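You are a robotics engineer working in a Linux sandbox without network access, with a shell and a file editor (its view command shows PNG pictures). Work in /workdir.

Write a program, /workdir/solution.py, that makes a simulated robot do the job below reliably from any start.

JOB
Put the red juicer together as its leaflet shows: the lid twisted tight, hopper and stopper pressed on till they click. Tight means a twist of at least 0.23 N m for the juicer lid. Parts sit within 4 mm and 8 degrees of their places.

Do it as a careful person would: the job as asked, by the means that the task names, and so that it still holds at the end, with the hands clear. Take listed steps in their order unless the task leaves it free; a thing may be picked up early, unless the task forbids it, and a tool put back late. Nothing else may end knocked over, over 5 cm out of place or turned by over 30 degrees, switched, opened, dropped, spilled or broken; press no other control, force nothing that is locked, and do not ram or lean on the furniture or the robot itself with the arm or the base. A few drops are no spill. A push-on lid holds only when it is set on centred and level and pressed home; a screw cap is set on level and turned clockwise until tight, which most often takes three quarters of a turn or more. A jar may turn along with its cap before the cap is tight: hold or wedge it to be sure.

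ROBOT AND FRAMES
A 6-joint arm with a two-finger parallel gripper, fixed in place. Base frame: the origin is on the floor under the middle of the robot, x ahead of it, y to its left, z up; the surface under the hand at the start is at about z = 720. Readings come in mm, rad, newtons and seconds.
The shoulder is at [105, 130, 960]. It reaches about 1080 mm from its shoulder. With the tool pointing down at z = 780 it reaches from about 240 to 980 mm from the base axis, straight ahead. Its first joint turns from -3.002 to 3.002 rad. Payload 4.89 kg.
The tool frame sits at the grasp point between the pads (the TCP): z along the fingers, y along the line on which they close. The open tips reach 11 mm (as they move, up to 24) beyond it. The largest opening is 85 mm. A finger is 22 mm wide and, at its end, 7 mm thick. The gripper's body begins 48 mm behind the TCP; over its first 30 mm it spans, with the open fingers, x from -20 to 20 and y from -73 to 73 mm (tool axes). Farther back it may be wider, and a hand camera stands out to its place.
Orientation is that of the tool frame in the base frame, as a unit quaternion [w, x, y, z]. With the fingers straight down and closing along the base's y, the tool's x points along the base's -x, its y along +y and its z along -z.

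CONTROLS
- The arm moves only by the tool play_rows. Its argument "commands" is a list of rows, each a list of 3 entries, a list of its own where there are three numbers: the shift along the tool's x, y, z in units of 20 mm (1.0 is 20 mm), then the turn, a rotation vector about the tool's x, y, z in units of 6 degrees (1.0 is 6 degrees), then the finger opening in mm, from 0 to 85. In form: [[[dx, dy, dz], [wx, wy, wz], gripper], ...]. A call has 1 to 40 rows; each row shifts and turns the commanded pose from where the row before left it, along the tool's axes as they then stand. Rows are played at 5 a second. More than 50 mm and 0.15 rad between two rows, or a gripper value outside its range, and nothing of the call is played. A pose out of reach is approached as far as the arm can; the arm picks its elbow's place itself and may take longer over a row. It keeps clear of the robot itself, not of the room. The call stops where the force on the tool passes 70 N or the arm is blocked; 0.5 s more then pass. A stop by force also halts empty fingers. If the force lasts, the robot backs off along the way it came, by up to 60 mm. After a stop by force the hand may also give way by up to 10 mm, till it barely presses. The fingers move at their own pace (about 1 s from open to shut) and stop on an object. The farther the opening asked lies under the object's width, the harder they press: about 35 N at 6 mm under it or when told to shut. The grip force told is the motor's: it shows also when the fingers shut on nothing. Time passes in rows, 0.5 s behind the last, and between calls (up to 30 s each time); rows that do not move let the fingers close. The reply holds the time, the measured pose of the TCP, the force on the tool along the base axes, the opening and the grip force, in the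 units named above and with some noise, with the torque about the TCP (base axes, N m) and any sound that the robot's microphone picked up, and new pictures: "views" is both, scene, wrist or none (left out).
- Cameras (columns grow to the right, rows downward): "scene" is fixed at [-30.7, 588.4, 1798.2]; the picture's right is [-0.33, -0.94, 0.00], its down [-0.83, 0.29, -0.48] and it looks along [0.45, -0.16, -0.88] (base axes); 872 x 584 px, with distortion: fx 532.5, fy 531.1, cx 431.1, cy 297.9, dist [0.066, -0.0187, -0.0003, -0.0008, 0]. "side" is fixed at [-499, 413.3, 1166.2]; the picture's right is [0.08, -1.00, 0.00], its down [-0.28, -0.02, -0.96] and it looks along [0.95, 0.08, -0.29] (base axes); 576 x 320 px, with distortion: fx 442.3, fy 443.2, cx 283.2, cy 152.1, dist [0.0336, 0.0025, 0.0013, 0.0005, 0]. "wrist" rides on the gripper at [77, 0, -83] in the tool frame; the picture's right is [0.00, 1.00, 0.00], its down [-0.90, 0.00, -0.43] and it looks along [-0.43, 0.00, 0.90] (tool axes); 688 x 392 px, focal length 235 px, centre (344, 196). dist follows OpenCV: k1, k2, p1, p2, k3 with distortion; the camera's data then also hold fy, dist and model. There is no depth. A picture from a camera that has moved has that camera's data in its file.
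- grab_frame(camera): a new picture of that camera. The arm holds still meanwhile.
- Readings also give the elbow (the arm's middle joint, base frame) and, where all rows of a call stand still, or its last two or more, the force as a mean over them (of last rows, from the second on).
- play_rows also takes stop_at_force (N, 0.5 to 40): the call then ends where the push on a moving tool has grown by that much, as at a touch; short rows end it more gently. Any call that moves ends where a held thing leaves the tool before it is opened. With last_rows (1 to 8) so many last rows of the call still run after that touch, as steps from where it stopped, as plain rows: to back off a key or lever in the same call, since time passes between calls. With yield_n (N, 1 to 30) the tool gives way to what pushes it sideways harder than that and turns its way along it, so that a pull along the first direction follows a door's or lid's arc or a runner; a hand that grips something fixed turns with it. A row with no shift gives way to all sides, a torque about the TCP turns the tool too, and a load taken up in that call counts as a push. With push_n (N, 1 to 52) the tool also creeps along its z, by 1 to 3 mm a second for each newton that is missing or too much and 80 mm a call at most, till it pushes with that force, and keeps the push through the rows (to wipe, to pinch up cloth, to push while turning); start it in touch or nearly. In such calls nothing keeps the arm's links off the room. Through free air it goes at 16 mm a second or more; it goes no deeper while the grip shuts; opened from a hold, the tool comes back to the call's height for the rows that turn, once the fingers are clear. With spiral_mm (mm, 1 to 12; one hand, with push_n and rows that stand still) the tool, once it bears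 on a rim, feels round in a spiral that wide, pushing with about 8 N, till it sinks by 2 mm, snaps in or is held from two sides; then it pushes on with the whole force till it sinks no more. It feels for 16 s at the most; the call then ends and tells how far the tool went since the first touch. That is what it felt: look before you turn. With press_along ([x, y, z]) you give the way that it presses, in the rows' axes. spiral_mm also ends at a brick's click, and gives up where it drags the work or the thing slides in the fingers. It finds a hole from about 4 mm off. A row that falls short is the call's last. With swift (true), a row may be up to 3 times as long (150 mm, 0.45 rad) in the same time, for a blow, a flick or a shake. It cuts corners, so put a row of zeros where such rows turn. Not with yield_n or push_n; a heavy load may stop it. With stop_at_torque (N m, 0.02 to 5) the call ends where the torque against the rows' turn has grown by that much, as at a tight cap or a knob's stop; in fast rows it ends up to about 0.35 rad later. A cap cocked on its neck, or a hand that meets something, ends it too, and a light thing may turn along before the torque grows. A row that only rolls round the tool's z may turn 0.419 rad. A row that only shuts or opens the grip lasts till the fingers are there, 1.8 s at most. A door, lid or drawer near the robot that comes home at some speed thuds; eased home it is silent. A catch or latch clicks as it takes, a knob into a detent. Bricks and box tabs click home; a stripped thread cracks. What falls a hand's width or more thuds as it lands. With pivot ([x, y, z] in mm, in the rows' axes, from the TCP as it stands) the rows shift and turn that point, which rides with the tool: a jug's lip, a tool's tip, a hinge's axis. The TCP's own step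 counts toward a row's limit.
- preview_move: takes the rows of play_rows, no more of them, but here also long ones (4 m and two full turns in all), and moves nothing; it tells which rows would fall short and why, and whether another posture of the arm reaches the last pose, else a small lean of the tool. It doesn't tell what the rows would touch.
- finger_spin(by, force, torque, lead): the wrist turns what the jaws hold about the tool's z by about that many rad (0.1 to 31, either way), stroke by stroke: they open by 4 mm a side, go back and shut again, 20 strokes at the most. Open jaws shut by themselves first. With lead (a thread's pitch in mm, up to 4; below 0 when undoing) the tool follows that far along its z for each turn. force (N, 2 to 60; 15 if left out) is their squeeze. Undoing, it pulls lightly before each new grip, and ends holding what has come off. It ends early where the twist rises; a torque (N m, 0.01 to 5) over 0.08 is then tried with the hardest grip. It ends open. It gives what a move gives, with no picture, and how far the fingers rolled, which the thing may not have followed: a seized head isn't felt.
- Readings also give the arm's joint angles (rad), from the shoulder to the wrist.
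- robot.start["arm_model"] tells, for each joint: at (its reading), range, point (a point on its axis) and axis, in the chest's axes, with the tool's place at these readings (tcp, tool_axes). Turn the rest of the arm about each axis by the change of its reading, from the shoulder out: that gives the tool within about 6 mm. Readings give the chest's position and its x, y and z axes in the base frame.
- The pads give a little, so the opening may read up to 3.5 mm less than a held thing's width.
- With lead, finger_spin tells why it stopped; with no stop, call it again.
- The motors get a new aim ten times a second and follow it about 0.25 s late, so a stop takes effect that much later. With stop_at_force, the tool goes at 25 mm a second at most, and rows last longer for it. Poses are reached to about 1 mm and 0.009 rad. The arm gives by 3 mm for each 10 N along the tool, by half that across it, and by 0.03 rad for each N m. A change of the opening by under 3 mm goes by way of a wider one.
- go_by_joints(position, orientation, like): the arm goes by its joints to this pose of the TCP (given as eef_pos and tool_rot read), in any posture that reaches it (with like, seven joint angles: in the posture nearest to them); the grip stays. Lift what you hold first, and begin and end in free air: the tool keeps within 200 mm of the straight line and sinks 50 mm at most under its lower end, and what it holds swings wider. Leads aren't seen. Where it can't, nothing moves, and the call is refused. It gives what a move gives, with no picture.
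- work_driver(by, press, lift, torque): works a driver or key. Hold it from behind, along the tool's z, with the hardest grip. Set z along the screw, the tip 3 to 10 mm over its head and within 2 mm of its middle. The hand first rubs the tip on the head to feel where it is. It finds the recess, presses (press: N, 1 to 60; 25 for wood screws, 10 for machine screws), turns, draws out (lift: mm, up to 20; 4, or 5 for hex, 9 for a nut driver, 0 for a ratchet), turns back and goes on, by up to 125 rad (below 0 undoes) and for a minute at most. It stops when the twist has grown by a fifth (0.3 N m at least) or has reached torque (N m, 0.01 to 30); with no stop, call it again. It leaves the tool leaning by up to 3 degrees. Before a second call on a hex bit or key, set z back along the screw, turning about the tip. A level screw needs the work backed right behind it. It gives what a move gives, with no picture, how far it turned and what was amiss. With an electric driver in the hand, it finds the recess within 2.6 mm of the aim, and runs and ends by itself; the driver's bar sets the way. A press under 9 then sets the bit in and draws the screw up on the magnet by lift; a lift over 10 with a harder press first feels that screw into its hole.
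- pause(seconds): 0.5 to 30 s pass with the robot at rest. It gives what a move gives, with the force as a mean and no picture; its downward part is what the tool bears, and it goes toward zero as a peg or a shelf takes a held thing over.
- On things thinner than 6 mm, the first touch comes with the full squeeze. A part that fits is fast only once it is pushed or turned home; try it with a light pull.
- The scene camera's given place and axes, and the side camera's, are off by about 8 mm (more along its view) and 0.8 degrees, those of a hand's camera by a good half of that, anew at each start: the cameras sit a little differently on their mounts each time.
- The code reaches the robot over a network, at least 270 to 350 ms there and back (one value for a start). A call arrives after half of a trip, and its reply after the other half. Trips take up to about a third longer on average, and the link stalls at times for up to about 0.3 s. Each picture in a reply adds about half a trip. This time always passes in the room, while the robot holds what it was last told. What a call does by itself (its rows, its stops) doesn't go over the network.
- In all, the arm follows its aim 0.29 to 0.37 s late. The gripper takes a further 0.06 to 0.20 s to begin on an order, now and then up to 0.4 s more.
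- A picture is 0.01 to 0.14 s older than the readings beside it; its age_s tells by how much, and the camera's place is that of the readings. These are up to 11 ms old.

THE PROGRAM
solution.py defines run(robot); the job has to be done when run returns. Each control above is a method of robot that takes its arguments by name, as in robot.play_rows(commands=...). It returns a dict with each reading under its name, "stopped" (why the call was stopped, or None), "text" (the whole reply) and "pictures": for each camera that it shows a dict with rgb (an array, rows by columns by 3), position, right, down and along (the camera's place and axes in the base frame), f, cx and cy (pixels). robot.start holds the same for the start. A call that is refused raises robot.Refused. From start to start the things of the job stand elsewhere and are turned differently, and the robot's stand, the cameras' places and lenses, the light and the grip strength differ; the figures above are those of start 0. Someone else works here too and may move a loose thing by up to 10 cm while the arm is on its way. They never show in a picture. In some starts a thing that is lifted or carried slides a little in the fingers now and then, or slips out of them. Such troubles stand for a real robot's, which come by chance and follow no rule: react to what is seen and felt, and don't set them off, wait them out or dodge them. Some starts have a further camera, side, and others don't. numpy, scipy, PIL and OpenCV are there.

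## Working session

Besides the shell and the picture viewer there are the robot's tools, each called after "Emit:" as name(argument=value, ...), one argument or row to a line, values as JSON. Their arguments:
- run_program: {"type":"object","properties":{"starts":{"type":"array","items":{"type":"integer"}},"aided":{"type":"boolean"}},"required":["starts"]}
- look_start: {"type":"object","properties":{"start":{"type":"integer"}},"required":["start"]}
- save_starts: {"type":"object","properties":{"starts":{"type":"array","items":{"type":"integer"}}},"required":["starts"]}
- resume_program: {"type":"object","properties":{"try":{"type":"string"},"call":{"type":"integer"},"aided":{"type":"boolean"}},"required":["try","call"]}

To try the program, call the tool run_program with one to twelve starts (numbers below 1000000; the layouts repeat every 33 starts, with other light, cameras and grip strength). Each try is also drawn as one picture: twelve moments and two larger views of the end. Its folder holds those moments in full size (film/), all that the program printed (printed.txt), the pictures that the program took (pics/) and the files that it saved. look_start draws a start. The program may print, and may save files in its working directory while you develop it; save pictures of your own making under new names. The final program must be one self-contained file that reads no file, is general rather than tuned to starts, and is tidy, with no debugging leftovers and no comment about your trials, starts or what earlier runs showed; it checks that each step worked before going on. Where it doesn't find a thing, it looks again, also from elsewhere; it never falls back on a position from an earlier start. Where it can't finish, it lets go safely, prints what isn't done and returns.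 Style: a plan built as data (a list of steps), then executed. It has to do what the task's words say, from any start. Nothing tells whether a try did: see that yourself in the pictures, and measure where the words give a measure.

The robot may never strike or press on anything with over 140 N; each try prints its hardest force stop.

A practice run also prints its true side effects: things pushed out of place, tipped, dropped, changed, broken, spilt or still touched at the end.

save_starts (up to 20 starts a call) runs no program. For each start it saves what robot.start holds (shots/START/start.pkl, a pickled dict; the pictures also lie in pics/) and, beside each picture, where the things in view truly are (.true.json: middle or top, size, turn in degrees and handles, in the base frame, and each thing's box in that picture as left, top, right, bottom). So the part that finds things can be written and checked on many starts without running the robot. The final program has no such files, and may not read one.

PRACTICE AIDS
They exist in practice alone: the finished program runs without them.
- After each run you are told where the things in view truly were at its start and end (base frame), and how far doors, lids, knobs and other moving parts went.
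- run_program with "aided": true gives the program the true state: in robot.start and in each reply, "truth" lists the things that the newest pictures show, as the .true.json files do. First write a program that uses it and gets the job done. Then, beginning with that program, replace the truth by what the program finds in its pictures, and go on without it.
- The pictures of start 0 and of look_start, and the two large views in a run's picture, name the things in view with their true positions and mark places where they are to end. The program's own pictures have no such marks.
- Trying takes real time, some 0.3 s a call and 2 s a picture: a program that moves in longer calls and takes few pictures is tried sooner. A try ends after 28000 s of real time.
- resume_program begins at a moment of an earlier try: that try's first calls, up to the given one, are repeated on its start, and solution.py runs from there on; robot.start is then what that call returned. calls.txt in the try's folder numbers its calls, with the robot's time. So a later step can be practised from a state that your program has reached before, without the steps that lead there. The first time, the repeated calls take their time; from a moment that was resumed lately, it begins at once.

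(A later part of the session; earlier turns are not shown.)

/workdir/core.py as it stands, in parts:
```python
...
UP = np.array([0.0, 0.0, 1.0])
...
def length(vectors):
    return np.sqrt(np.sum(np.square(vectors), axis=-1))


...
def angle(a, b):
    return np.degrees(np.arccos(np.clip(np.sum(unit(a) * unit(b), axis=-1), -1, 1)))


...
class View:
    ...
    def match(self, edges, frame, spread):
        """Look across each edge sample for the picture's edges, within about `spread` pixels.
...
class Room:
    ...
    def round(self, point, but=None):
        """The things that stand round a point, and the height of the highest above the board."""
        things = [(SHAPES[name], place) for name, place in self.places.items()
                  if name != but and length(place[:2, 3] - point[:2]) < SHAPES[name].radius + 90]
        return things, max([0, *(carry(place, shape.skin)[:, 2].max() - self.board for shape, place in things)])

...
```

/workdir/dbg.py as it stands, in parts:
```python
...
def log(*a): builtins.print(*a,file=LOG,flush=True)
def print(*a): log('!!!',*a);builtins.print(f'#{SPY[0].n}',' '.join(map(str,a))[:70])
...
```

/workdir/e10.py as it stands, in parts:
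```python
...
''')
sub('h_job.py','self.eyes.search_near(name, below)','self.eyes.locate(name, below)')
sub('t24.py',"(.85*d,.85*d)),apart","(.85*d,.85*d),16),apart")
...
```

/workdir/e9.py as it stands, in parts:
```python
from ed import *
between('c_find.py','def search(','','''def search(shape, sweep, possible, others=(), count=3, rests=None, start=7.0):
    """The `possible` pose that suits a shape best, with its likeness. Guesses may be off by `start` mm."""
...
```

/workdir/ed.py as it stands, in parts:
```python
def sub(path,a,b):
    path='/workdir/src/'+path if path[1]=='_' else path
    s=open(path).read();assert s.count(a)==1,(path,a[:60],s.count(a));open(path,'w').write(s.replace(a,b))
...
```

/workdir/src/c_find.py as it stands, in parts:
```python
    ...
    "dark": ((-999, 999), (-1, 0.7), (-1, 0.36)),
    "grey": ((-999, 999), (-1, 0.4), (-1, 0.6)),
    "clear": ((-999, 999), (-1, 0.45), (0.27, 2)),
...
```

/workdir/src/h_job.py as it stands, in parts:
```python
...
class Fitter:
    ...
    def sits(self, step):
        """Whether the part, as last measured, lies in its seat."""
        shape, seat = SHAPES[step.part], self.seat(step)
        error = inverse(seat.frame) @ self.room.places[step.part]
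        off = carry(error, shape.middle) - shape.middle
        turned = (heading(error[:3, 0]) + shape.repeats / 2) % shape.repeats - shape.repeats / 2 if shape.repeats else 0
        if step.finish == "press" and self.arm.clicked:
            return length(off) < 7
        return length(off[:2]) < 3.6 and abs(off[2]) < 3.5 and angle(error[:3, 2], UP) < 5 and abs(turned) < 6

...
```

```bash
cd /workdir && grep -A70 "===== auger" runs/021_start109/log.txt | cut -c1-170 | head -75; ls runs/021_start109; cat runs/021_start109/printed.txt; grep -h "SITS" runs/021_start123/log.txt | uniq
```

```text
===== auger
  #134 play14P  [473.7,294.4,824.4]F[0.8,0.5,0.1] w84.8
  #135 play15P  [474.3,299.1,825.5]F[0.1,-0.3,0.1] w84.8
measure auger 471.7,296.9,721.1 y-45 t0.0 0.62
pick auger w26 pitch0 roll6
  #136 play13P  [471.9,297.3,846.8]F[-0.4,0.2,-0.2] w44.4
measure auger 471.8,297.0,721.3 y-45 t0.0 0.64
  #137 play1 stop6 [470.8,297.5,807.7]F[0.1,-0.5,0.1] w44.4
  #138 play2P stop6 [471.8,296.5,797.6]F[0.3,0.2,-1.2] w44.4
  #139 play4  [471.9,296.5,797.8]F[0.5,0.5,0.1] w26.1
  #140 play3P  [471.9,297.2,832.9]F[0.0,-0.1,-2.0] w26.1
inhand [-0.5,0.3,0.5]r[0.6,0.0,-0.1] at 471.8,297.3,756.5 y-45 t0.4 0.6
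  #141 play16P  [608.5,508.0,1036.2]F[0.3,-0.4,-1.9] w26.1
inhand [-0.5,0.0,1.4]r[0.7,-0.1,-0.1] at 607.4,507.6,960.7 y-45 t0.1 0.53
lower 607.4,507.6,879.3 y-45 t0.0 drop 0.0
  #142 play2 stop6 [607.5,507.3,1021.4]F[0.6,0.5,-1.4] w26.1
  #143 play2 stop6 [608.7,508.2,1021.9]F[0.0,0.4,-1.1] w26.1
  #144 play2 stop6 [608.7,507.5,1022.0]F[-0.1,0.5,-1.2] w26.1
  #145 play3P stop5 [608.0,508.3,955.8]F[-0.7,-0.2,-0.7] w26.1 stopped in row 3: FORCE
inhand [-0.5,0.1,1.5]r[0.8,-0.1,-0.1] at 607.0,508.1,880.4 y-45 t0.1 0.53
lowered [-0.6,0.0,1.1]r[0.1,-0.1,0.0]
  #146 play3  [608.0,508.3,955.8]F[-0.6,-0.1,0.5] w36.0
  #147 play1 stop12 [608.5,508.2,1000.2]F[1.0,-0.2,-0.6] w36.0
  #148 play2P  [610.3,504.3,982.9]F[0.4,0.0,-0.9] w84.9
  #149 play15P  [609.0,511.0,982.5]F[0.5,-0.9,0.9] w84.9
measure auger 607.0,508.1,880.1 y-45 t0.0 0.62
SITS auger True [-0.6  0.   0.7] tilt 0.0 yaw 0.0 click False
SITS auger True [-0.6  0.   0.7] tilt 0.0 yaw 0.0 click False
===== lid
  #150 play17P  [311.9,662.4,869.6]F[-0.9,0.3,-0.6] w84.9
  #151 play15P  [293.8,657.6,870.3]F[-0.3,-0.1,0.1] w84.9
measure lid 301.4,667.7,728.3 y-45 t0.0 0.6
pick lid w46 pitch0 roll-1
  #152 play3P  [300.4,668.2,855.2]F[0.3,0.6,-0.2] w64.4
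measure lid 301.4,667.8,728.1 y-45 t0.0 0.62
  #153 play1 stop6 [301.1,667.3,815.9]F[-0.2,-0.1,0.1] w64.4
  #154 play2P stop6 [301.1,667.2,807.7]F[1.1,0.0,0.4] w64.4
  #155 play4  [301.1,667.1,806.9]F[0.3,0.5,0.5] w45.8
  #156 play3P  [302.7,668.7,843.9]F[-0.2,-0.7,0.0] w0.0 stopped in row 3: the held thing left the tool
!!! the lid has slipped out
  #157 play1 stop12 [302.7,667.5,889.6]F[0.1,0.4,0.1] w0.0
  #158 play3P  [274.7,620.3,920.7]F[-0.1,0.1,-0.5] w81.0
  #159 play13P  [259.9,714.3,918.1]F[-0.5,0.1,0.1] w85.3
search_round lid [303. 670. 728.] 310 True 302.5,667.5,727.7 y-0 t0.5
  #160 play5P  [291.3,668.8,870.0]F[0.7,0.3,0.0] w85.3
  #161 play15P  [305.3,655.2,868.7]F[-0.5,0.2,0.3] w85.3
measure lid 302.5,668.1,728.0 y-0 t0.0 0.63
  #162 play2P  [305.3,655.2,868.7]F[-0.1,-0.1,0.2] w85.3
  #163 play12P  [320.1,682.7,867.4]F[-0.5,-0.4,-0.8] w85.3
measure lid 302.1,668.2,727.8 y-0 t0.0 0.61
===== lid
  #164 play3P  [314.0,667.9,869.9]F[0.0,0.8,0.0] w85.3
  #165 play15P  [298.6,656.7,869.0]F[0.4,-0.5,0.2] w85.3
measure lid 302.5,668.2,728.2 y-0 t0.0 0.61
pick lid w46 pitch0 roll-1
  #166 play2P  [302.6,668.3,855.2]F[-0.1,0.3,0.5] w64.5
measure lid 302.4,668.2,728.1 y-0 t0.0 0.63
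  #167 play1 stop6 [303.4,667.7,816.7]F[-0.4,0.5,0.1] w64.5
  #168 play2P stop6 [303.6,667.3,807.6]F[0.0,-0.9,0.1] w64.5
  #169 play4  [303.4,667.8,808.1]F[0.8,1.2,1.6]T[0.05,0.18,-0.01] w46.1
  #170 play3P  [302.4,668.1,842.9]F[0.1,-0.3,-0.2] w46.1
inhand [-0.3,-0.2,-0.2]r[0.1,0.0,0.4] at 302.3,668.0,763.2 y-0 t0.1 0.69
  #171 play20P  [607.4,507.0,1028.9]F[1.2,-0.4,-0.6] w45.7
inhand [-0.3,-0.3,-1.8]r[-0.1,0.1,0.4] at 607.0,507.1,947.5 y-45 t0.1 0.73
lower 607.4,507.6,920.3 y-45 t0.0 drop 0.0
  #172 play2 stop6 [607.4,507.4,1016.7]F[0.5,0.9,-0.7] w45.7
  #173 play2P stop5 [607.6,507.6,1002.2]F[0.1,0.3,-0.3] w45.7 stopped in row 2: FORCE
inhand [-0.2,-0.3,-1.8]r[-0.1,0.0,0.4] at 607.4,507.7,920.9 y-45 t0.0 0.72
lowered [-0.1,0.1,0.5]r[0.0,0.0,-0.0]
  #174 play3  [607.6,507.6,1002.2]F[0.1,-0.9,-0.2] w55.9
  #175 play1 stop12 [609.4,507.5,1047.4]F[-0.1,-0.8,0.3] w55.9
calls.txt
film
film.png
log.txt
pics
printed.txt
shots.pkl
solution.py
views.pkl
#17 aside hub seal
#130 the strainer does not sit in its place
#156 the lid has slipped out
#192 the hopper has slipped out
#253 The juicer is put together.
SITS pulp cup True [ 0.8  0.7 -0.2] tilt 0.0 yaw 0.3 click False
SITS juice jug True [-1.3 -0.1 -0.4] tilt 0.0 yaw -0.2 click False
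SITS froth sieve True [1.  1.2 0.1] tilt 0.0 yaw -0.5 click False
SITS bowl True [-0.7 -0.3 -0.1] tilt 0.0 yaw 0.3 click False
SITS hub seal True [-0.5 -0.2 -1.1] tilt 0.0 yaw 0.2 click False
SITS wiper frame True [ 0.8  1.1 -0.1] tilt 0.0 yaw 0.3 click False
SITS strainer True [0.5 0.  0.1] tilt 0.0 yaw 0.3 click False
SITS auger True [ 0.6  0.2 -0.3] tilt 0.0 yaw -0.2 click False
SITS lid True [-0.2  0.1  0.1] tilt 0.0 yaw 0.2 click False
SITS lid True [ 0.2  0.9 -2. ] tilt 0.0 yaw 0.2 click False
SITS hopper True [-0.  -0.6  0.5] tilt 0.0 yaw 30.2 click True
SITS pusher True [-0.   1.   0.3] tilt 0.0 yaw 0.2 click False
SITS stopper True [0.2 0.6 0.1] tilt 0.0 yaw 45.2 click True
SITS pulp cup True [ 0.6  0.7 -0.5] tilt 0.0 yaw 0.5 click False
SITS froth sieve True [0.9 1.3 0.2] tilt 0.0 yaw -0.6 click False
```

```bash
cd /workdir && grep -h "^SITS" runs/019_*/log.txt runs/020_*/log.txt runs/021_*/log.txt | grep True | uniq | python3 -c "
import sys,re,numpy as np
D={}
for l in sys.stdin:
    m=re.match(r'SITS (.*) True \[(.*)\] tilt (\S+) yaw (\S+)',l);o=np.array(m[2].split(),float);D.setdefault(m[1],[]).append([np.hypot(*o[:2]),o[2],float(m[3])])
for k,v in D.items():
    v=np.array(v);print(f'{k:12}',len(v),'xy',np.sort(v[:,0])[[len(v)//2,-3,-2,-1]].round(1),'z',np.sort(v[:,1])[[0,1,len(v)//2,-3,-2,-1]],'tilt',np.sort(v[:,2])[-4:])
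"
```

```text
pulp cup     66 xy [0.9 2.  2.2 2.8] z [-1.  -0.9 -0.2  1.   1.6  1.7] tilt [0.9 1.3 1.7 2.6]
juice jug    34 xy [0.9 1.8 1.9 2.5] z [-0.7 -0.6  0.1  0.8  0.9  1.2] tilt [0.  0.  0.  2.2]
froth sieve  65 xy [0.8 2.  2.  2.5] z [-1.2 -0.8  0.1  0.8  0.8  1. ] tilt [0. 0. 0. 0.]
bowl         34 xy [0.6 1.1 1.1 1.1] z [-0.8 -0.8  0.   0.3  0.4  0.4] tilt [0. 0. 0. 0.]
hub seal     34 xy [0.5 0.9 1.  1.3] z [-1.6 -1.4 -0.4  0.4  0.4  0.7] tilt [0. 0. 0. 0.]
wiper frame  33 xy [1.4 2.5 2.5 2.7] z [-0.7 -0.7 -0.2  0.2  0.4  0.5] tilt [0. 0. 0. 0.]
strainer     32 xy [1.2 1.8 2.7 3.3] z [-0.3 -0.2  0.2  0.8  2.7  2.8] tilt [0.  0.  3.6 4.6]
auger        31 xy [0.6 1.  1.  1.3] z [-0.7 -0.4  0.3  0.8  1.   1.1] tilt [0. 0. 0. 1.]
lid          62 xy [0.4 1.3 1.5 1.5] z [-2.  -1.7 -0.1  0.6  0.8  0.9] tilt [0. 0. 0. 0.]
hopper       31 xy [0.3 0.5 0.6 0.6] z [-0.8 -0.7 -0.3  0.1  0.3  0.5] tilt [0. 0. 0. 0.]
pusher       31 xy [0.7 1.2 1.2 1.5] z [-0.   0.1  0.5  1.1  1.1  1.2] tilt [0. 0. 0. 0.]
stopper      32 xy [0.6 1.4 1.4 2.3] z [-0.9 -0.7 -0.2  0.5  1.1  2.3] tilt [ 4.1  4.4  4.4 14.1]
```

```bash
cd /workdir && python3 - <<'E'
import re,glob,numpy as np
for p in sorted(glob.glob('runs/01[5-9]_*/log.txt')+glob.glob('runs/02*_*/log.txt')):
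    name=None
    for l in open(p):
        if l.startswith('pick '): name=l[5:].split(' w')[0]
        m=re.match(r'lowered \[(.*)\]r\[(.*)\]',l)
        if m:
            o=np.array(m[1].split(','),float);r=np.array(m[2].split(','),float)
            if np.hypot(*o[:2])>2.8 or np.hypot(*r[:2])>4: print(p[5:-8],name,o,r)
E
cat src/d_arm.py
```

```text
015_start49 juice jug [2.5 8.7 2.6] [ 7.2 -0.8  2.1]
015_start50 strainer [3.7 2.2 3.8] [ 2.  -2.8  0.3]
015_start52 stopper [ 0.2 -3.6  0.9] [-3.8 -0.2 -0.1]
015_start60 auger [ 0.5 -4.2  0.3] [-0.5  0.1 -1.3]
015_start60 auger [-0.5 -5.8  0.3] [-1.5  0.4 -0.7]
015_start60 auger [-0.5 -4.9  0.3] [ -1.3   0.6 -17.8]
015_start62 stopper [-2.4 -4.   1.7] [-6.8  4.  -0.2]
015_start63 froth sieve [7.7 0.1 2.6] [  0.1 -23.1  -0.2]
015_start65 strainer [ 1.7 -3.8  1.8] [-1.8 -1.7  0.2]
016_start67 strainer [-0.8 -2.8  0.6] [0.4 0.4 0. ]
016_start86 stopper [0.6 0.9 2.5] [ 7.4 -6.7 -0.2]
017_start74 stopper [-1.1 -3.3  2.3] [-6.9  3.5  0.2]
017_start77 pusher [-2.8  1.8 -0.8] [ 0.1 -0.1  0.2]
017_start77 pulp cup [-2.9 -1.4  1.7] [ 0.8 -0.5 -0.7]
017_start79 strainer [-2.4  4.5  4. ] [2.5 1.7 0. ]
017_start79 auger [-7.1  0.6 18.5] [1.6 7.3 0. ]
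018_start88 pulp cup [-3.2 -1.6  1.8] [ 0.3  0.4 -1.9]
018_start96 froth sieve [-1.9 -0.8  5.9] [-0.6  4.5 -0.3]
019_start101 strainer [-5.9  0.8  2.8] [1.  3.8 0.1]
019_start105 stopper [-1.1 -3.9  2.6] [-4.8  1.4  0. ]
019_start96 stopper [ 5.1  7.3 -4.1] [ 23.2 -13.4  -0.4]
019_start96 froth sieve [-2.8 -0.5  8.1] [-1.  13.3 -0. ]
019_start96 stopper [-3.4 -2.8  1.7] [-2.9  2.7  0. ]
019_start97 pulp cup [-2.9  0.2  1.9] [-0.5 -0.9 -0.6]
020_start100 pulp cup [ 4.9 -0.6 -1.5] [ 0.2 -1.  -2. ]
020_start110 froth sieve [ 1.5  3.6 -1.9] [-3.5 -2.2 -0.5]
020_start113 strainer [ 4.8 -4.1  3.5] [-2.4 -3.1  0.4]
020_start115 strainer [-1.  -3.4  5.9] [-0.4  0.9 -0.2]
021_start109 strainer [4.3 5.9 3.1] [ 3.4 -3.1  0.1]
021_start120 strainer [-3.3  4.6  2.1] [2.4 2.5 0.3]
021_start122 strainer [2.7 6.3 3.3] [ 3.5 -2.3 -0.2]
021_start122 pusher [-5.5 -0.7 -5.3] [-0.9  3.1 -0.3]
021_start124 strainer [ 3.3 -3.4  2.8] [-2.5 -2.1 -0.2]
021_start125 stopper [-3.3 -3.4 -1.5] [-11.   11.4  -0.1]


# ---------------------------------------------------------------- the arm

class Kinematics:
    """The six-joint arm in the posture of its start, elbow up."""

    GIRTH = 50.0

    def __init__(self, start):
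        model = start["arm_model"]
        points = np.array(model["point"]) + start["chest position"]
        side = np.array(model["axis"][1])
        self.foot = points[0]
        self.offset = (points[5] - self.foot) @ side
        flat = points - np.outer(points @ side, side)
        self.upper, self.fore = length(flat[3] - flat[1]), length(flat[4] - flat[3])
        to_tool = np.array(model["tcp"]) - model["point"][5]
        self.wrist, self.hand = abs(to_tool @ model["axis"][5]), abs(to_tool @ model["axis"][6])
        self.roll_limit = np.degrees(model["range"][6][1])

    def joints(self, positions, pointing):
        """The arm's sideways axis, the axis of its fifth joint, and the places of the wrist's joints."""
        centre = positions - self.hand * pointing
        x, y = (centre - self.foot)[..., 0], (centre - self.foot)[..., 1]
        first = np.arctan2(y, x) - np.arcsin(np.clip(self.offset / np.hypot(x, y), -1, 1))
        side = np.stack([-np.sin(first), np.cos(first), 0 * first], -1)
        fifth = unit(np.cross(side, pointing))
        return side, fifth, centre, centre + self.wrist * fifth

    def roll(self, tools):
        """The last joint's angle in degrees; at 0 the camera is on the robot's side."""
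        fifth = self.joints(tools[..., :3, 3], tools[..., :3, 2])[1]
        return np.degrees(np.arctan2(-np.sum(fifth * tools[..., :3, 1], -1), np.sum(fifth * tools[..., :3, 0], -1)))

    def tool(self, position, pointing, roll):
        fifth = self.joints(position, pointing)[1]
        return pose(position, np.c_[fifth, np.cross(pointing, fifth), pointing]) @ turn("z", roll)

    def forearm(self, side, joint):
        """The arm's forward direction, its stretch from shoulder to wrist, and the forearm's slope."""
        ahead = np.cross(side, UP)
        out, up = np.sum((joint - self.foot) * ahead, -1), joint[..., 2] - self.foot[2]
        span = np.hypot(out, up)
        bend = np.arccos(np.clip((span ** 2 + self.fore ** 2 - self.upper ** 2) / (2 * span * self.fore), -1, 1))
        return ahead, out, span, np.arctan2(up, out) - bend

    def margin(self, tools):
        """How far poses are from the arm's limits, roughly in mm; negative beyond them."""
        pointing = tools[..., :3, 2]
        side, fifth, _, joint = self.joints(tools[..., :3, 3], pointing)
        ahead, out, span, slope = self.forearm(side, joint)
        wrist = np.degrees(np.arctan2(-fifth[..., 2], -np.sum(fifth * ahead, -1)) - slope)
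        return np.min([self.upper + self.fore - 9 - span, out - 215,
                       3 * (self.roll_limit - 4 - np.abs(self.roll(tools))),
                       3 * (angle(pointing, side) - 28), 3 * (angle(pointing, -side) - 28),
                       3 * (wrist + 50), 3 * (150 - wrist)], axis=0)

    def balls(self, tools):
        """Centres of balls of radius `GIRTH` that hold the wrist and the forearm."""
        pointing = tools[..., :3, 2]
        side, fifth, centre, joint = self.joints(tools[..., :3, 3], pointing)
        ahead, _, _, slope = self.forearm(side, joint)
        back = -np.cos(slope)[..., None] * ahead - np.sin(slope)[..., None] * UP
        links = [(centre, pointing, (-22, 15, 50)), (joint, fifth, (-60, -20, 22)), (joint, -side, (40, 80, 120, 158)),
                 (joint - 128 * side, back, (45, 90, 135, 180, 225))]
        return np.stack([start + distance * way for start, way, distances in links for distance in distances], -2)

    def swept(self, degrees):
        """A turn about the arm's first joint."""
        return shift(*self.foot) @ turn("z", degrees) @ shift(*-self.foot)

    def between(self, start, end, step=40.0, degrees=8.0):
        """Poses from one to another: in a straight line if the arm can, or else round its first joint."""
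        rolls, least = self.roll(np.array([start, end])), min(self.margin(start), self.margin(end), 0) - 5
        for arc in (0.0, heading(end[:3, 3] - self.foot) - heading(start[:3, 3] - self.foot)):
            last = self.swept(-arc) @ end
            turned = angle(start[:3, 2], last[:3, 2]) + abs(rolls[1] - rolls[0]) + abs(arc)
            count = int(max(length(end[:3, 3] - start[:3, 3]) / step, turned / degrees)) + 1
            tilt = cv2.Rodrigues(swing(start[:3, 2], last[:3, 2]))[0].ravel()
            poses = [self.swept(t * arc) @ self.tool(start[:3, 3] + t * (last - start)[:3, 3],
                                                     spin(t * tilt) @ start[:3, 2], np.interp(t, (0, 1), rolls))
                     for t in np.arange(1, count + 1) / count]
            if self.margin(np.array(poses)).min() > least:
                break
        return poses


class Arm:
    """Moves the tool through poses and keeps the newest readings."""

    def __init__(self, robot):
        self.robot, self.kinematics = robot, Kinematics(robot.start)
        self.mount = pose(LENS, LENS_AXES)
        self.opening, self.clicked = 85.0, False
        self.note(robot.start)
        self.aim = self.tool.copy()

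    def note(self, reply):
        self.reply = reply
        self.clicked |= "snap" in reply["text"] or "click" in reply["text"]
        w, x, y, z = reply["tool_rot"]
        self.tool = pose(reply["eef_pos"], Rotation.from_quat([x, y, z, w]).as_matrix())
        self.width, self.stopped = reply["gripper_width"], reply["stopped"]
        picture = reply["pictures"].get("wrist")
        self.view = picture and View(picture, reply["eef_pos"], self.width, self.mount)
        if picture:
            self.tool = self.view.tool

    def order(self, control, **arguments):
        try:
            self.note(getattr(self.robot, control)(**arguments))
        except self.robot.Refused as refusal:
            raise Trouble(f"a move was refused ({refusal})") from refusal

    def rows(self, poses):
        rows, last = [], self.aim
        for target in poses:
            step = inverse(last) @ target
            rotation = Rotation.from_matrix(step[:3, :3]).as_rotvec(degrees=True)
            count = int(max(length(step[:3, 3]) / 48, length(rotation) / 8.4)) + 1
            for index in range(count):
                way = step[:3, 3] @ spin(np.radians(rotation) * index / count)
                rows.append([(way / count / 20).tolist(), (rotation / count / 6).tolist(), float(self.opening)])
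            last = target
        return rows

    def follow(self, poses, look=False, **options):
        """Pass through the poses; gives False if the arm was stopped on the way."""
        rows = self.rows([*poses, poses[-1]] if look else poses)
        for first in range(0, len(rows), 40):
            views = "wrist" if look and first + 40 >= len(rows) else "none"
            self.order("play_rows", commands=rows[first:first + 40], views=views, **options)
            if self.stopped:
                self.aim = self.tool.copy()
                return False
        self.aim = poses[-1].copy()
        if length(self.tool[:3, 3] - self.aim[:3, 3]) > 4 or options.get("push_n"):
            self.aim = self.tool.copy()
        return True

    def look(self):
        self.follow([self.aim], look=True)
        return self.view

    def toward(self, target):
        """The aim that takes the measured pose to the target."""
        return target @ inverse(self.tool) @ self.aim

    def settle(self, target, point, within=0.5):
        """Go to a pose nearby, and correct till a point of the tool frame lies where it should, seen from above."""
        for attempt in range(5):
            error = carry(self.tool, point) - carry(target, point)
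            if length(error[:2]) < within * (1 + 0.15 * attempt) and abs(error[2]) < 2:
                break
            aim = self.toward(target)
            if not self.follow([aim, aim], stop_at_force=6):
                break

    def set_fingers(self, opening, rows=2):
        self.opening = float(np.clip(opening, 0, 85))
        self.follow([self.aim] * rows)

    def push(self, way, force, poses=None, **options):
        """Bear on something along a direction of the base frame, standing still or passing through poses."""
        self.follow(poses or [self.aim] * 8, push_n=force, press_along=(way @ self.aim[:3, :3]).tolist(), **options)

    def twist(self, torque):
        """Screw on what stands between the fingers; gives the angle turned and whether the torque was reached."""
        self.order("finger_spin", by=8, force=30, torque=torque, lead=3)
        self.aim, self.opening = self.tool.copy(), self.width
        return self.reply.get("fingers rolled", 0), "torque" in (self.stopped or "")
```

```bash
cd /workdir && for f in runs/01[6-9]_*/log.txt runs/02*_*/log.txt; do for p in hopper stopper; do grep "^SITS $p" $f | tail -1 | grep -v "click True" | sed "s|^|$f |"; done; done
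cat > e13.py <<'E'
from ed import *
sub('c_find.py','"grey": ((-999, 999), (-1, 0.4), (-1, 0.6)),','"grey": ((-999, 999), (-1, 0.4), (-1, 0.85)),')
sub('h_job.py','''        return length(off[:2]) < 3.6 and abs(off[2]) < 3.5 and angle(error[:3, 2], UP) < 5 and abs(turned) < 6''',
'''        return length(off) < 3.6 and angle(error[:3, 2], UP) < 3.2 and abs(turned) < 6''')
E
PYTHONPATH=. python3 e13.py; python3 build.py dbg.py; (timeout 560 python3 t44.py 021_start100 021_start120 021_start121 021_start122 021_start123 > /tmp/a.txt 2>&1 & timeout 560 python3 t44.py 021_start124 021_start125 021_start126 021_start127 021_start128 > /tmp/b.txt 2>&1; wait); cat /tmp/a.txt /tmp/b.txt
```

```text
   doubt pusher 398.8,392.0,729.7 y-29.0 t72.7 0.28 False
   doubt pusher 912.1,413.6,726.7 y-42.1 t14.8 0.23 False
   doubt pusher 490.5,312.5,817.0 y144.4 t178.4 0.25 False
   doubt juice jug 604.8,193.4,816.5 y-168.2 t172.0 0.43 True
021_start100 49s 407 MB [('juice jug', '604.8,193.4,816.5 y-168.2 t172.0'), ('pusher', None)]
021_start120 24s 407 MB []
021_start121 23s 407 MB []
   doubt pusher 691.0,640.7,737.5 y-17.8 t85.4 0.51 True
021_start122 28s 407 MB []
021_start123 19s 407 MB []
   doubt pusher 262.4,486.7,739.0 y-99.3 t87.6 0.55 True
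021_start124 34s 332 MB []
021_start125 25s 372 MB []
021_start126 22s 372 MB []
021_start127 21s 374 MB []
021_start128 24s 374 MB []
```

```bash
cd /workdir && cat src/e_room.py src/f_grips.py
```

```text
# ---------------------------------------------------------------- what stands where

class Room:
    """The table, the things on it, and the leaflet and wall behind the juicer."""

    def __init__(self):
        self.board = 720.0 + BOARD
        self.bench = None   # a pose under the juicer, with x along the board and y toward the wall
        self.places = {}
        self.lost = None    # a part that is being looked for

    def others(self, name, within=330.0):
        """Shapes and poses of the known things that stand near this one."""
        here = self.places[name][:3, 3]
        return [(SHAPES[other], place) for other, place in self.places.items()
                if other != name and length(place[:2, 3] - here[:2]) < within]

    def ground(self, points):
        """The height of the board under each point, or beside it that of the table."""
        along, behind, _ = np.moveaxis(carry(inverse(self.bench), points), -1, 0)
        return self.board - BOARD * ((np.abs(along + 10) > 493) | (np.abs(behind + 35) > 170))

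    def backdrop(self, points):
        """The distance of each point from the leaflet and the wall."""
        along, behind, up = np.moveaxis(carry(inverse(self.bench), points), -1, 0)
        return np.minimum(np.max([0.89 * (170 + 0.5 * up - behind), along + 90, up - 275], axis=0), 330 - behind)

    def round(self, point, but=None):
        """The things that stand round a point, and the height of the highest above the board."""
        things = [(SHAPES[name], place) for name, place in self.places.items()
                  if name != but and length(place[:2, 3] - point[:2]) < SHAPES[name].radius + 90]
        return things, max([0, *(carry(place, shape.skin)[:, 2].max() - self.board for shape, place in things)])

    def clearance(self, points, skip=(), floor=None, enough=40.0):
        """The distance of each point from the nearest obstacle, up to `enough`."""
        gaps = np.minimum(points[..., 2] - (self.board if floor is None else floor), enough)
        if self.bench is not None:
            gaps = np.minimum(gaps, self.backdrop(points))
        if self.lost:  # it may have lodged on top of the juicer
            reach, top = SHAPES[self.lost].reach, self.board + self.round(self.bench[:3, 3], but=self.lost)[1]
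            beside = length(points[..., :2] - self.bench[:2, 3]) - 64 - reach
            gaps = np.minimum(gaps, np.maximum(beside, points[..., 2] - top - 1.5 * reach).clip(3))
        for name, place in self.places.items():
            shape = SHAPES[name]
            if name not in skip:
                near = length(points - carry(place, shape.middle)) < shape.reach + enough
                if near.any():
                    gaps[near] = np.minimum(gaps[near], shape.distance(carry(inverse(place), points[near])))
        return gaps


def spread_out(tools, points):
    """Points of the tool frame as they lie at each of several tool poses."""
    return points @ np.swapaxes(tools[:, :3, :3], 1, 2) + tools[:, None, :3, 3]


class Pilot:
    """Takes the hand, and what it carries, about the room without touching anything."""

    def __init__(self, arm, room):
        self.arm, self.room, self.kinematics = arm, room, arm.kinematics
        self.load = np.zeros((0, 3))

    def room_for(self, tools, body, **options):
        """The least gap between the room and the hand or wrist at each tool pose."""
        hand = self.room.clearance(spread_out(tools, body), **options).min(axis=1)
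        wrist = self.room.clearance(self.kinematics.balls(tools), enough=100).min(axis=1) - Kinematics.GIRTH
        return np.minimum(hand, wrist)

    def raised(self, tool, height):
        """The pose lifted to a height, and drawn in as far as the arm needs for that."""
        position, roll = tool[:3, 3].copy(), self.kinematics.roll(tool)
        position[2] = max(position[2], height)
        for _ in range(30):
            lifted = self.kinematics.tool(position, tool[:3, 2], roll)
            if self.kinematics.margin(lifted) > 0 or length(position[:2]) < 600:
                break
            position[:2] -= 10 * unit(position[:2])
        return lifted

    def trace(self, corners):
        """Poses along a way with these corners; a last leg downward is taken slowly."""
        legs = [(a, b) for a, b in zip(corners, corners[1:]) if not np.allclose(a, b, atol=0.01)]
        poses = [tool for a, b in legs for tool in self.kinematics.between(a, b)]
        if len(poses) > 1 and poses[-2][2, 3] > poses[-1][2, 3] + 15:
            poses[-1:] = self.kinematics.between(poses[-2], poses[-1], step=14)
        return poses or corners[-1:]

    def spare(self, corners, body):
        """How much more room than it should have a way leaves; minus infinity if it can't be taken."""
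        tools = np.array([corners[0], *self.trace(corners)])
        tools = np.concatenate([tools[[0, -1]], tools[1:-1], (tools[1:] + tools[:-1]) / 2])
        gaps, margins = self.room_for(tools, body), self.kinematics.margin(tools)
        if margins.min() < min(margins[0], 0) - 5 or gaps.min() < min(2, gaps[:2].min() - 2):
            return -np.inf
        wanted = np.min([gaps[end] - 2 + 0.3 * length(tools[:, :2, 3] - tools[end, :2, 3]) for end in (0, 1)], axis=0)
        return np.min(gaps - np.minimum(wanted, 26))

    def sagged(self, corners, body):
        """A raised way, let down wherever there is room, so that what slips out doesn't fall far."""
        start, first, last, end = corners
        tools = np.array([first, *self.kinematics.between(first, last, step=30)])
        heights, sinking = tools[:, 2, 3].copy(), np.ones(len(tools), bool)
        while sinking.any():
            lower = tools[sinking]
            lower[:, 2, 3] = heights[sinking] - 12
            sinking[sinking] = ((lower[:, 2, 3] > min(start[2, 3], end[2, 3])) & (self.room_for(lower, body) > 26)
                                & (self.kinematics.margin(lower) > 0))
            heights[sinking] -= 12
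        heights[[0, -1]] = np.maximum(heights[[0, -1]], (start[2, 3], end[2, 3]))
        apart = length(tools[:, None, :2, 3] - tools[None, :, :2, 3])
        heights = np.max(heights - 1.5 * apart, axis=1)
        tools[:, 2, 3] = np.minimum(np.maximum.accumulate(heights), np.maximum.accumulate(heights[::-1])[::-1])
        return [start, *tools, end]

    def route(self, start, end):
        """The lowest clear way between two poses."""
        body = np.vstack([hand_skin(self.arm.opening)[::2], self.load[::2]])
        best, most = None, -np.inf
        for height in [0, *np.arange(min(start[2, 3], end[2, 3]) + 30, self.room.board + 520, 35)]:
            corners = [start, self.raised(start, height), self.raised(end, height), end] if height else [start, end]
            if (spare := self.spare(corners, body)) > most:
                best, most = corners, spare
            if most >= 0:
                break
        if best is None:
            raise Trouble("there is no clear way for the hand")
        if len(self.load) and len(best) > 2 and self.spare(low := self.sagged(best, body), body) > min(most, 0) - 8:
            best = low
        return self.trace(best)

    def travel(self, target, look=False):
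        if not self.arm.follow(self.route(self.arm.aim, target), look=look):
            raise Trouble(f"the arm was stopped on its way ({self.arm.stopped})")
        return self.arm.view

    def viewpoint(self, point, distance, wanted=None, unlike=(), above=0.0, shows=None):
        """A pose to see a point from, with the hand at least so far `above` the board.

        The camera looks along `wanted` if it can, from elsewhere than in the views `unlike`, and
        past whatever might hide the thing that it `shows`.
        """
        outward = unit(np.append(point[:2] - self.kinematics.foot[:2], 0))
        tools = np.array([self.kinematics.tool(point, np.sin(lean) * outward - np.cos(lean) * UP, roll)
                          for lean in np.radians([-20, -10, 0, 12, 24, 36, 48]) for roll in range(-150, 151, 15)])
        cameras = tools @ self.arm.mount
        tools = np.tile(tools, (5, 1, 1, 1))
        for farther, group in zip((0, 35, 70, 120, 190), tools):
            group[:, :3, 3] += point - (distance + farther) * cameras[:, :3, 2] - cameras[:, :3, 3]
        tools[..., 2, 3] = np.maximum(tools[..., 2, 3], self.room.board + above)
        tools = tools[self.kinematics.margin(tools) > 6]
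        cameras = tools @ self.arm.mount
        sights = cameras[:, :3, 2]
        costs = 0.06 * np.abs(self.kinematics.roll(tools) - self.kinematics.roll(self.arm.aim))
        costs += 0.15 * angle(tools[:, :3, 2], -UP) + 0.2 * length(cameras[:, :3, 3] - point)
        costs += 0.8 * np.maximum(angle(sights, -UP) - 28, 0) if wanted is None else angle(sights, wanted)
        for view in unlike:
            costs += 1.5 * np.maximum(38 - angle(sights, point - view.camera[:3, 3]), 0)
        if shows:
            top = carry(self.room.places[shows], SHAPES[shows].edges[:, :3])
            top = top[top[:, 2] >= np.percentile(top[:, 2], 60) - 1]
            top = top[::len(top) // 10 + 1, None]
            rays = top + np.arange(5, 150, 5)[:, None] * unit(cameras[:, None, None, :3, 3] - top)
            blocked = self.room.clearance(rays, skip=(shows,), floor=-np.inf, enough=3).min(axis=-1) < 1.5
            costs += 80 * blocked.mean(axis=1)
        body = np.vstack([hand_skin(self.arm.opening)[::2], self.load[::2]])
        for batch in np.array_split(np.argsort(costs), len(costs) // 20 + 1):
            clear = batch[self.room_for(tools[batch], body) > 22]
            if len(clear):
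                return tools[clear[0]]
        raise Trouble("a place can't be looked at")

    def look_at(self, point, distance, wanted=None, **options):
        return self.travel(self.viewpoint(np.array(point, float), distance, wanted, **options), look=True)


# ---------------------------------------------------------------- grips

@dataclass
class Grip:
    """A way to hold a part, which can be repeated every `every` degrees round the part's axis."""

    frame: np.ndarray   # the tool's pose on the part
    width: float        # of the part between the pads
    opening: float      # of the fingers as they come
    release: float      # and as they go
    cost: float
    every: int = 15
    gap: float = 0.8    # that the hand must keep from other things


def grips(point, width, bite, pitches=(0, 15, 30, 45, 60, 75, 90), facing=np.eye(4), play=9.0, release=10.0,
          cost=0.0, every=15):
    """Grips with the pads `bite` mm past a point. They close along y and point down, or are turned by `facing`."""
    level = shift(*point) @ facing @ turn("y", 180)
    flips = (0, 180) if point[0] or point[1] else (0,)
    return [Grip(level @ turn("y", pitch) @ turn("z", flip) @ shift(z=bite - tip_reach(width)), width,
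                 width + 2 * play, width + release, cost + 0.12 * abs(pitch), every)
            for pitch in sorted({*pitches, *(-p for p in pitches)}) for flip in flips]


def box_grips(height, bite, wall):
    """Grips across a box of 84 by 58 mm, and pinches of its short and long walls."""
    return (grips((0, 0, height), 58, bite, play=10, every=180)
            + grips((42 - wall / 2, 0, height), wall, bite, facing=turn("z", 90), cost=4, every=180)
            + grips((0, 29 - wall / 2, height), wall, bite, cost=4, every=180))


APPROACH = 48.0                           # from how far back the fingers come
FROM_FOOT = (75, 90, 105, 120, 135, 150)  # pitches for a part that has to be turned over first
GRIPS = {
    "pulp cup": box_grips(77, 11, 2.5) + grips((0, 0, 16), 58, 11, FROM_FOOT, play=10, cost=6, every=180),
    "juice jug": box_grips(77, 11, 2.5) + grips((0, 0, 16), 58, 11, FROM_FOOT, play=10, cost=6, every=180),
    "froth sieve": box_grips(19, 3.5, 7.5) + grips((0, 0, 5), 50, 4, FROM_FOOT, cost=6, every=180),
    "bowl": grips((0, 57.5, 57), 4, 11) + grips((85, 0, 9), 20, 9, FROM_FOOT, cost=9, every=360),
    "hub seal": grips((0, 0, 9), 37.4, 3.5, (0, 8, 20, 40, 60), play=7, release=2.6),
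    "wiper frame": grips((0, 50.9, 49), 6, 3.5),
    "strainer": grips((0, 47.5, 69), 13.5, 4.5) + grips((0, 34.5, 9), 4, 9, FROM_FOOT, cost=6),
    "auger": (grips((0, 0, 60), 26, 7, (0, 10)) + grips((0, 0, 62), 26, 5, (20, 30, 45, 60, 75), cost=1)
              + grips((0, 0, 28), 57, 10, (45, 60, *FROM_FOOT), cost=20)),
    "lid": grips((0, 0, 70), 46, 12) + grips((0, 62.5, 11), 3, 10, FROM_FOOT, cost=9),
    "hopper": (grips((0, 43, 38), 4, 9, (0, 20, 40, 60), facing=turn("x", -45))
               + grips((0, 0, 8), 54, 8, FROM_FOOT, cost=6)),
    "pusher": (grips((0, 0, 76), 26, 10) + grips((0, 0, 34), 36, 9, (45, 60, *FROM_FOOT), cost=12)
               + grips((0, 0, 13), 36, 7, FROM_FOOT, play=7, cost=16)),
    "stopper": (grips((0, 0, 19), 18.6, 5, (0, 12, 24, 36, 48, 60, 75), play=7, release=8)
                + grips((0, 0, 14), 18.6, 5, FROM_FOOT, play=7, cost=6)),
}


def awkward(usual):
    """Shallow and slanting grips in between the usual ones, for a part that none of those can reach."""
    return [replace(grip, frame=grip.frame @ pads @ turn("xy", (slant, pitch)) @ shift(z=-1.5) @ inverse(pads),
                    opening=grip.width + 11, every=6 if grip.every < 90 else grip.every, cost=grip.cost + abs(slant),
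                    gap=-1.0 if slant else grip.gap)
            for grip in usual for pads in [shift(z=tip_reach(grip.width) - 6)]
            for pitch in (-5, 0, 5) for slant in ((0, -12, 12) if grip.width < 30 else (0,))]


@dataclass
class Seat:
    """Where a part is to go."""

    frame: np.ndarray
    entry: float = 0.0   # how far above that it first meets what takes it
    drop: float = 0.0    # how far above that the fingers have to let go
    repeats: int = 0     # every how many degrees the part may be turned there; 0 if at will
    keyed: bool = False  # whether it has to be turned till it finds a hexagonal shaft


class Chooser:
    """Chooses the grip that suits both where a part lies and where it goes."""

    def __init__(self, room, kinematics):
        self.room, self.kinematics = room, kinematics

    def costs(self, tools, hand, name, rise, least_gap=Grip.gap):
        """What speaks against each tool pose and the way to it; infinite where it can't be taken."""
        costs = np.full(len(tools), np.inf)
        backed = tools @ shift(z=-APPROACH)
        margin = np.min([self.kinematics.margin(poses) for poses in (tools, backed, shift(z=rise) @ tools)], axis=0)
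        points = spread_out(tools, hand)
        usable = (margin > 0) & np.all(points[..., 2] > self.room.ground(points) + 2, axis=1)
        if usable.any():
            poses = np.concatenate([tools[usable], (tools + backed)[usable] / 2, backed[usable]])
            gaps = self.room.clearance(spread_out(poses, hand), skip=(name,), floor=-np.inf, enough=16).min(axis=1)
            arm = self.room.clearance(self.kinematics.balls(poses), enough=80).min(axis=1) - Kinematics.GIRTH
            gap = np.minimum(gaps, arm - 4).reshape(3, -1).min(axis=0)
            costs[usable] = np.where(gap > least_gap, 24 / np.maximum(gap, 1.5) - 1.5 - np.minimum(gap, 0), np.inf)
        roll = np.abs(self.kinematics.roll(tools))
        return costs + 0.2 * np.maximum(35 - margin, 0) + 0.01 * roll + 0.03 * angle(tools[:, :3, 2], -UP)

    def placings(self, name, grip, frames, seat):
        """For each of the tool's poses on a part, the cost of setting it down so, and the drop that this needs."""
        hand = np.vstack([hand_skin(grip.width), hand_skin(grip.release)])
        costs, drops = np.full(len(frames), np.inf), np.zeros(len(frames))
        for drop in seat.drop + np.array([0, 2, 4, 6, 9, 12, 16, 21, 26, 32]):
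            left = np.isinf(costs)
            if not left.any() or drop > max(seat.entry - 2, seat.drop):
                break
            tools = shift(z=drop) @ seat.frame @ frames[left]
            costs[left] = 0.5 * self.costs(tools, hand, name, seat.entry + 16 - drop) + 0.4 * drop
            drops[left] = drop
        return costs, drops

    def turned(self, name, grip, on_part, seat):
        """The seat, turned and with a drop to suit the way that a part is held; None if there is none."""
        if not SHAPES[name].repeats and angle(seat.frame[:3, 2], UP) > 5:  # rolled so that the hand is on top
            seat = replace(seat, frame=seat.frame @ turn("z", heading(-seat.frame[2, :3]) - heading(on_part[:3, 2])))
        yaws = np.arange(0, 360, seat.repeats or 15)
        spins = np.array([inverse(seat.frame) @ about(seat.frame, yaw) for yaw in yaws])
        costs, drops = self.placings(name, grip, spins @ on_part, seat)
        costs += 5 * (seat.frame @ spins)[:, :2, 2] @ unit(seat.frame[:2, 3])  # a lying part's top toward the robot
        best = np.argmin(costs + 0.01 * np.minimum(yaws, 360 - yaws))
        if np.isfinite(costs[best]):
            return costs[best], replace(seat, frame=seat.frame @ spins[best], drop=drops[best])
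        return np.inf, None

    def choose(self, name, seat, avoid=(), among=None):
        """The best grip, the tool's pose on the part, and the seat to suit; None if there is none."""
        shape, place = SHAPES[name], self.room.places[name]
        best, lowest = None, np.inf
        for grip in sorted(among or GRIPS[name], key=lambda grip: grip.cost):
            if grip.cost >= lowest:
                break
            frames = np.array([turn("z", yaw) @ grip.frame for yaw in range(0, 360, grip.every)])
            picks = grip.cost + self.costs(place @ frames, hand_skin(grip.opening), name, 40, grip.gap)
            for tool in avoid:
                picks += 8 * (np.abs(place @ frames - tool)[:, :3, :3].max(axis=(1, 2)) < 0.4)
            for index in np.argsort(picks)[:None if shape.repeats else 1]:
                if picks[index] < lowest:
                    cost, suited = self.turned(name, grip, frames[index], seat)
                    if picks[index] + cost < lowest:
                        best, lowest = (grip, frames[index], suited), picks[index] + cost
        return best
```

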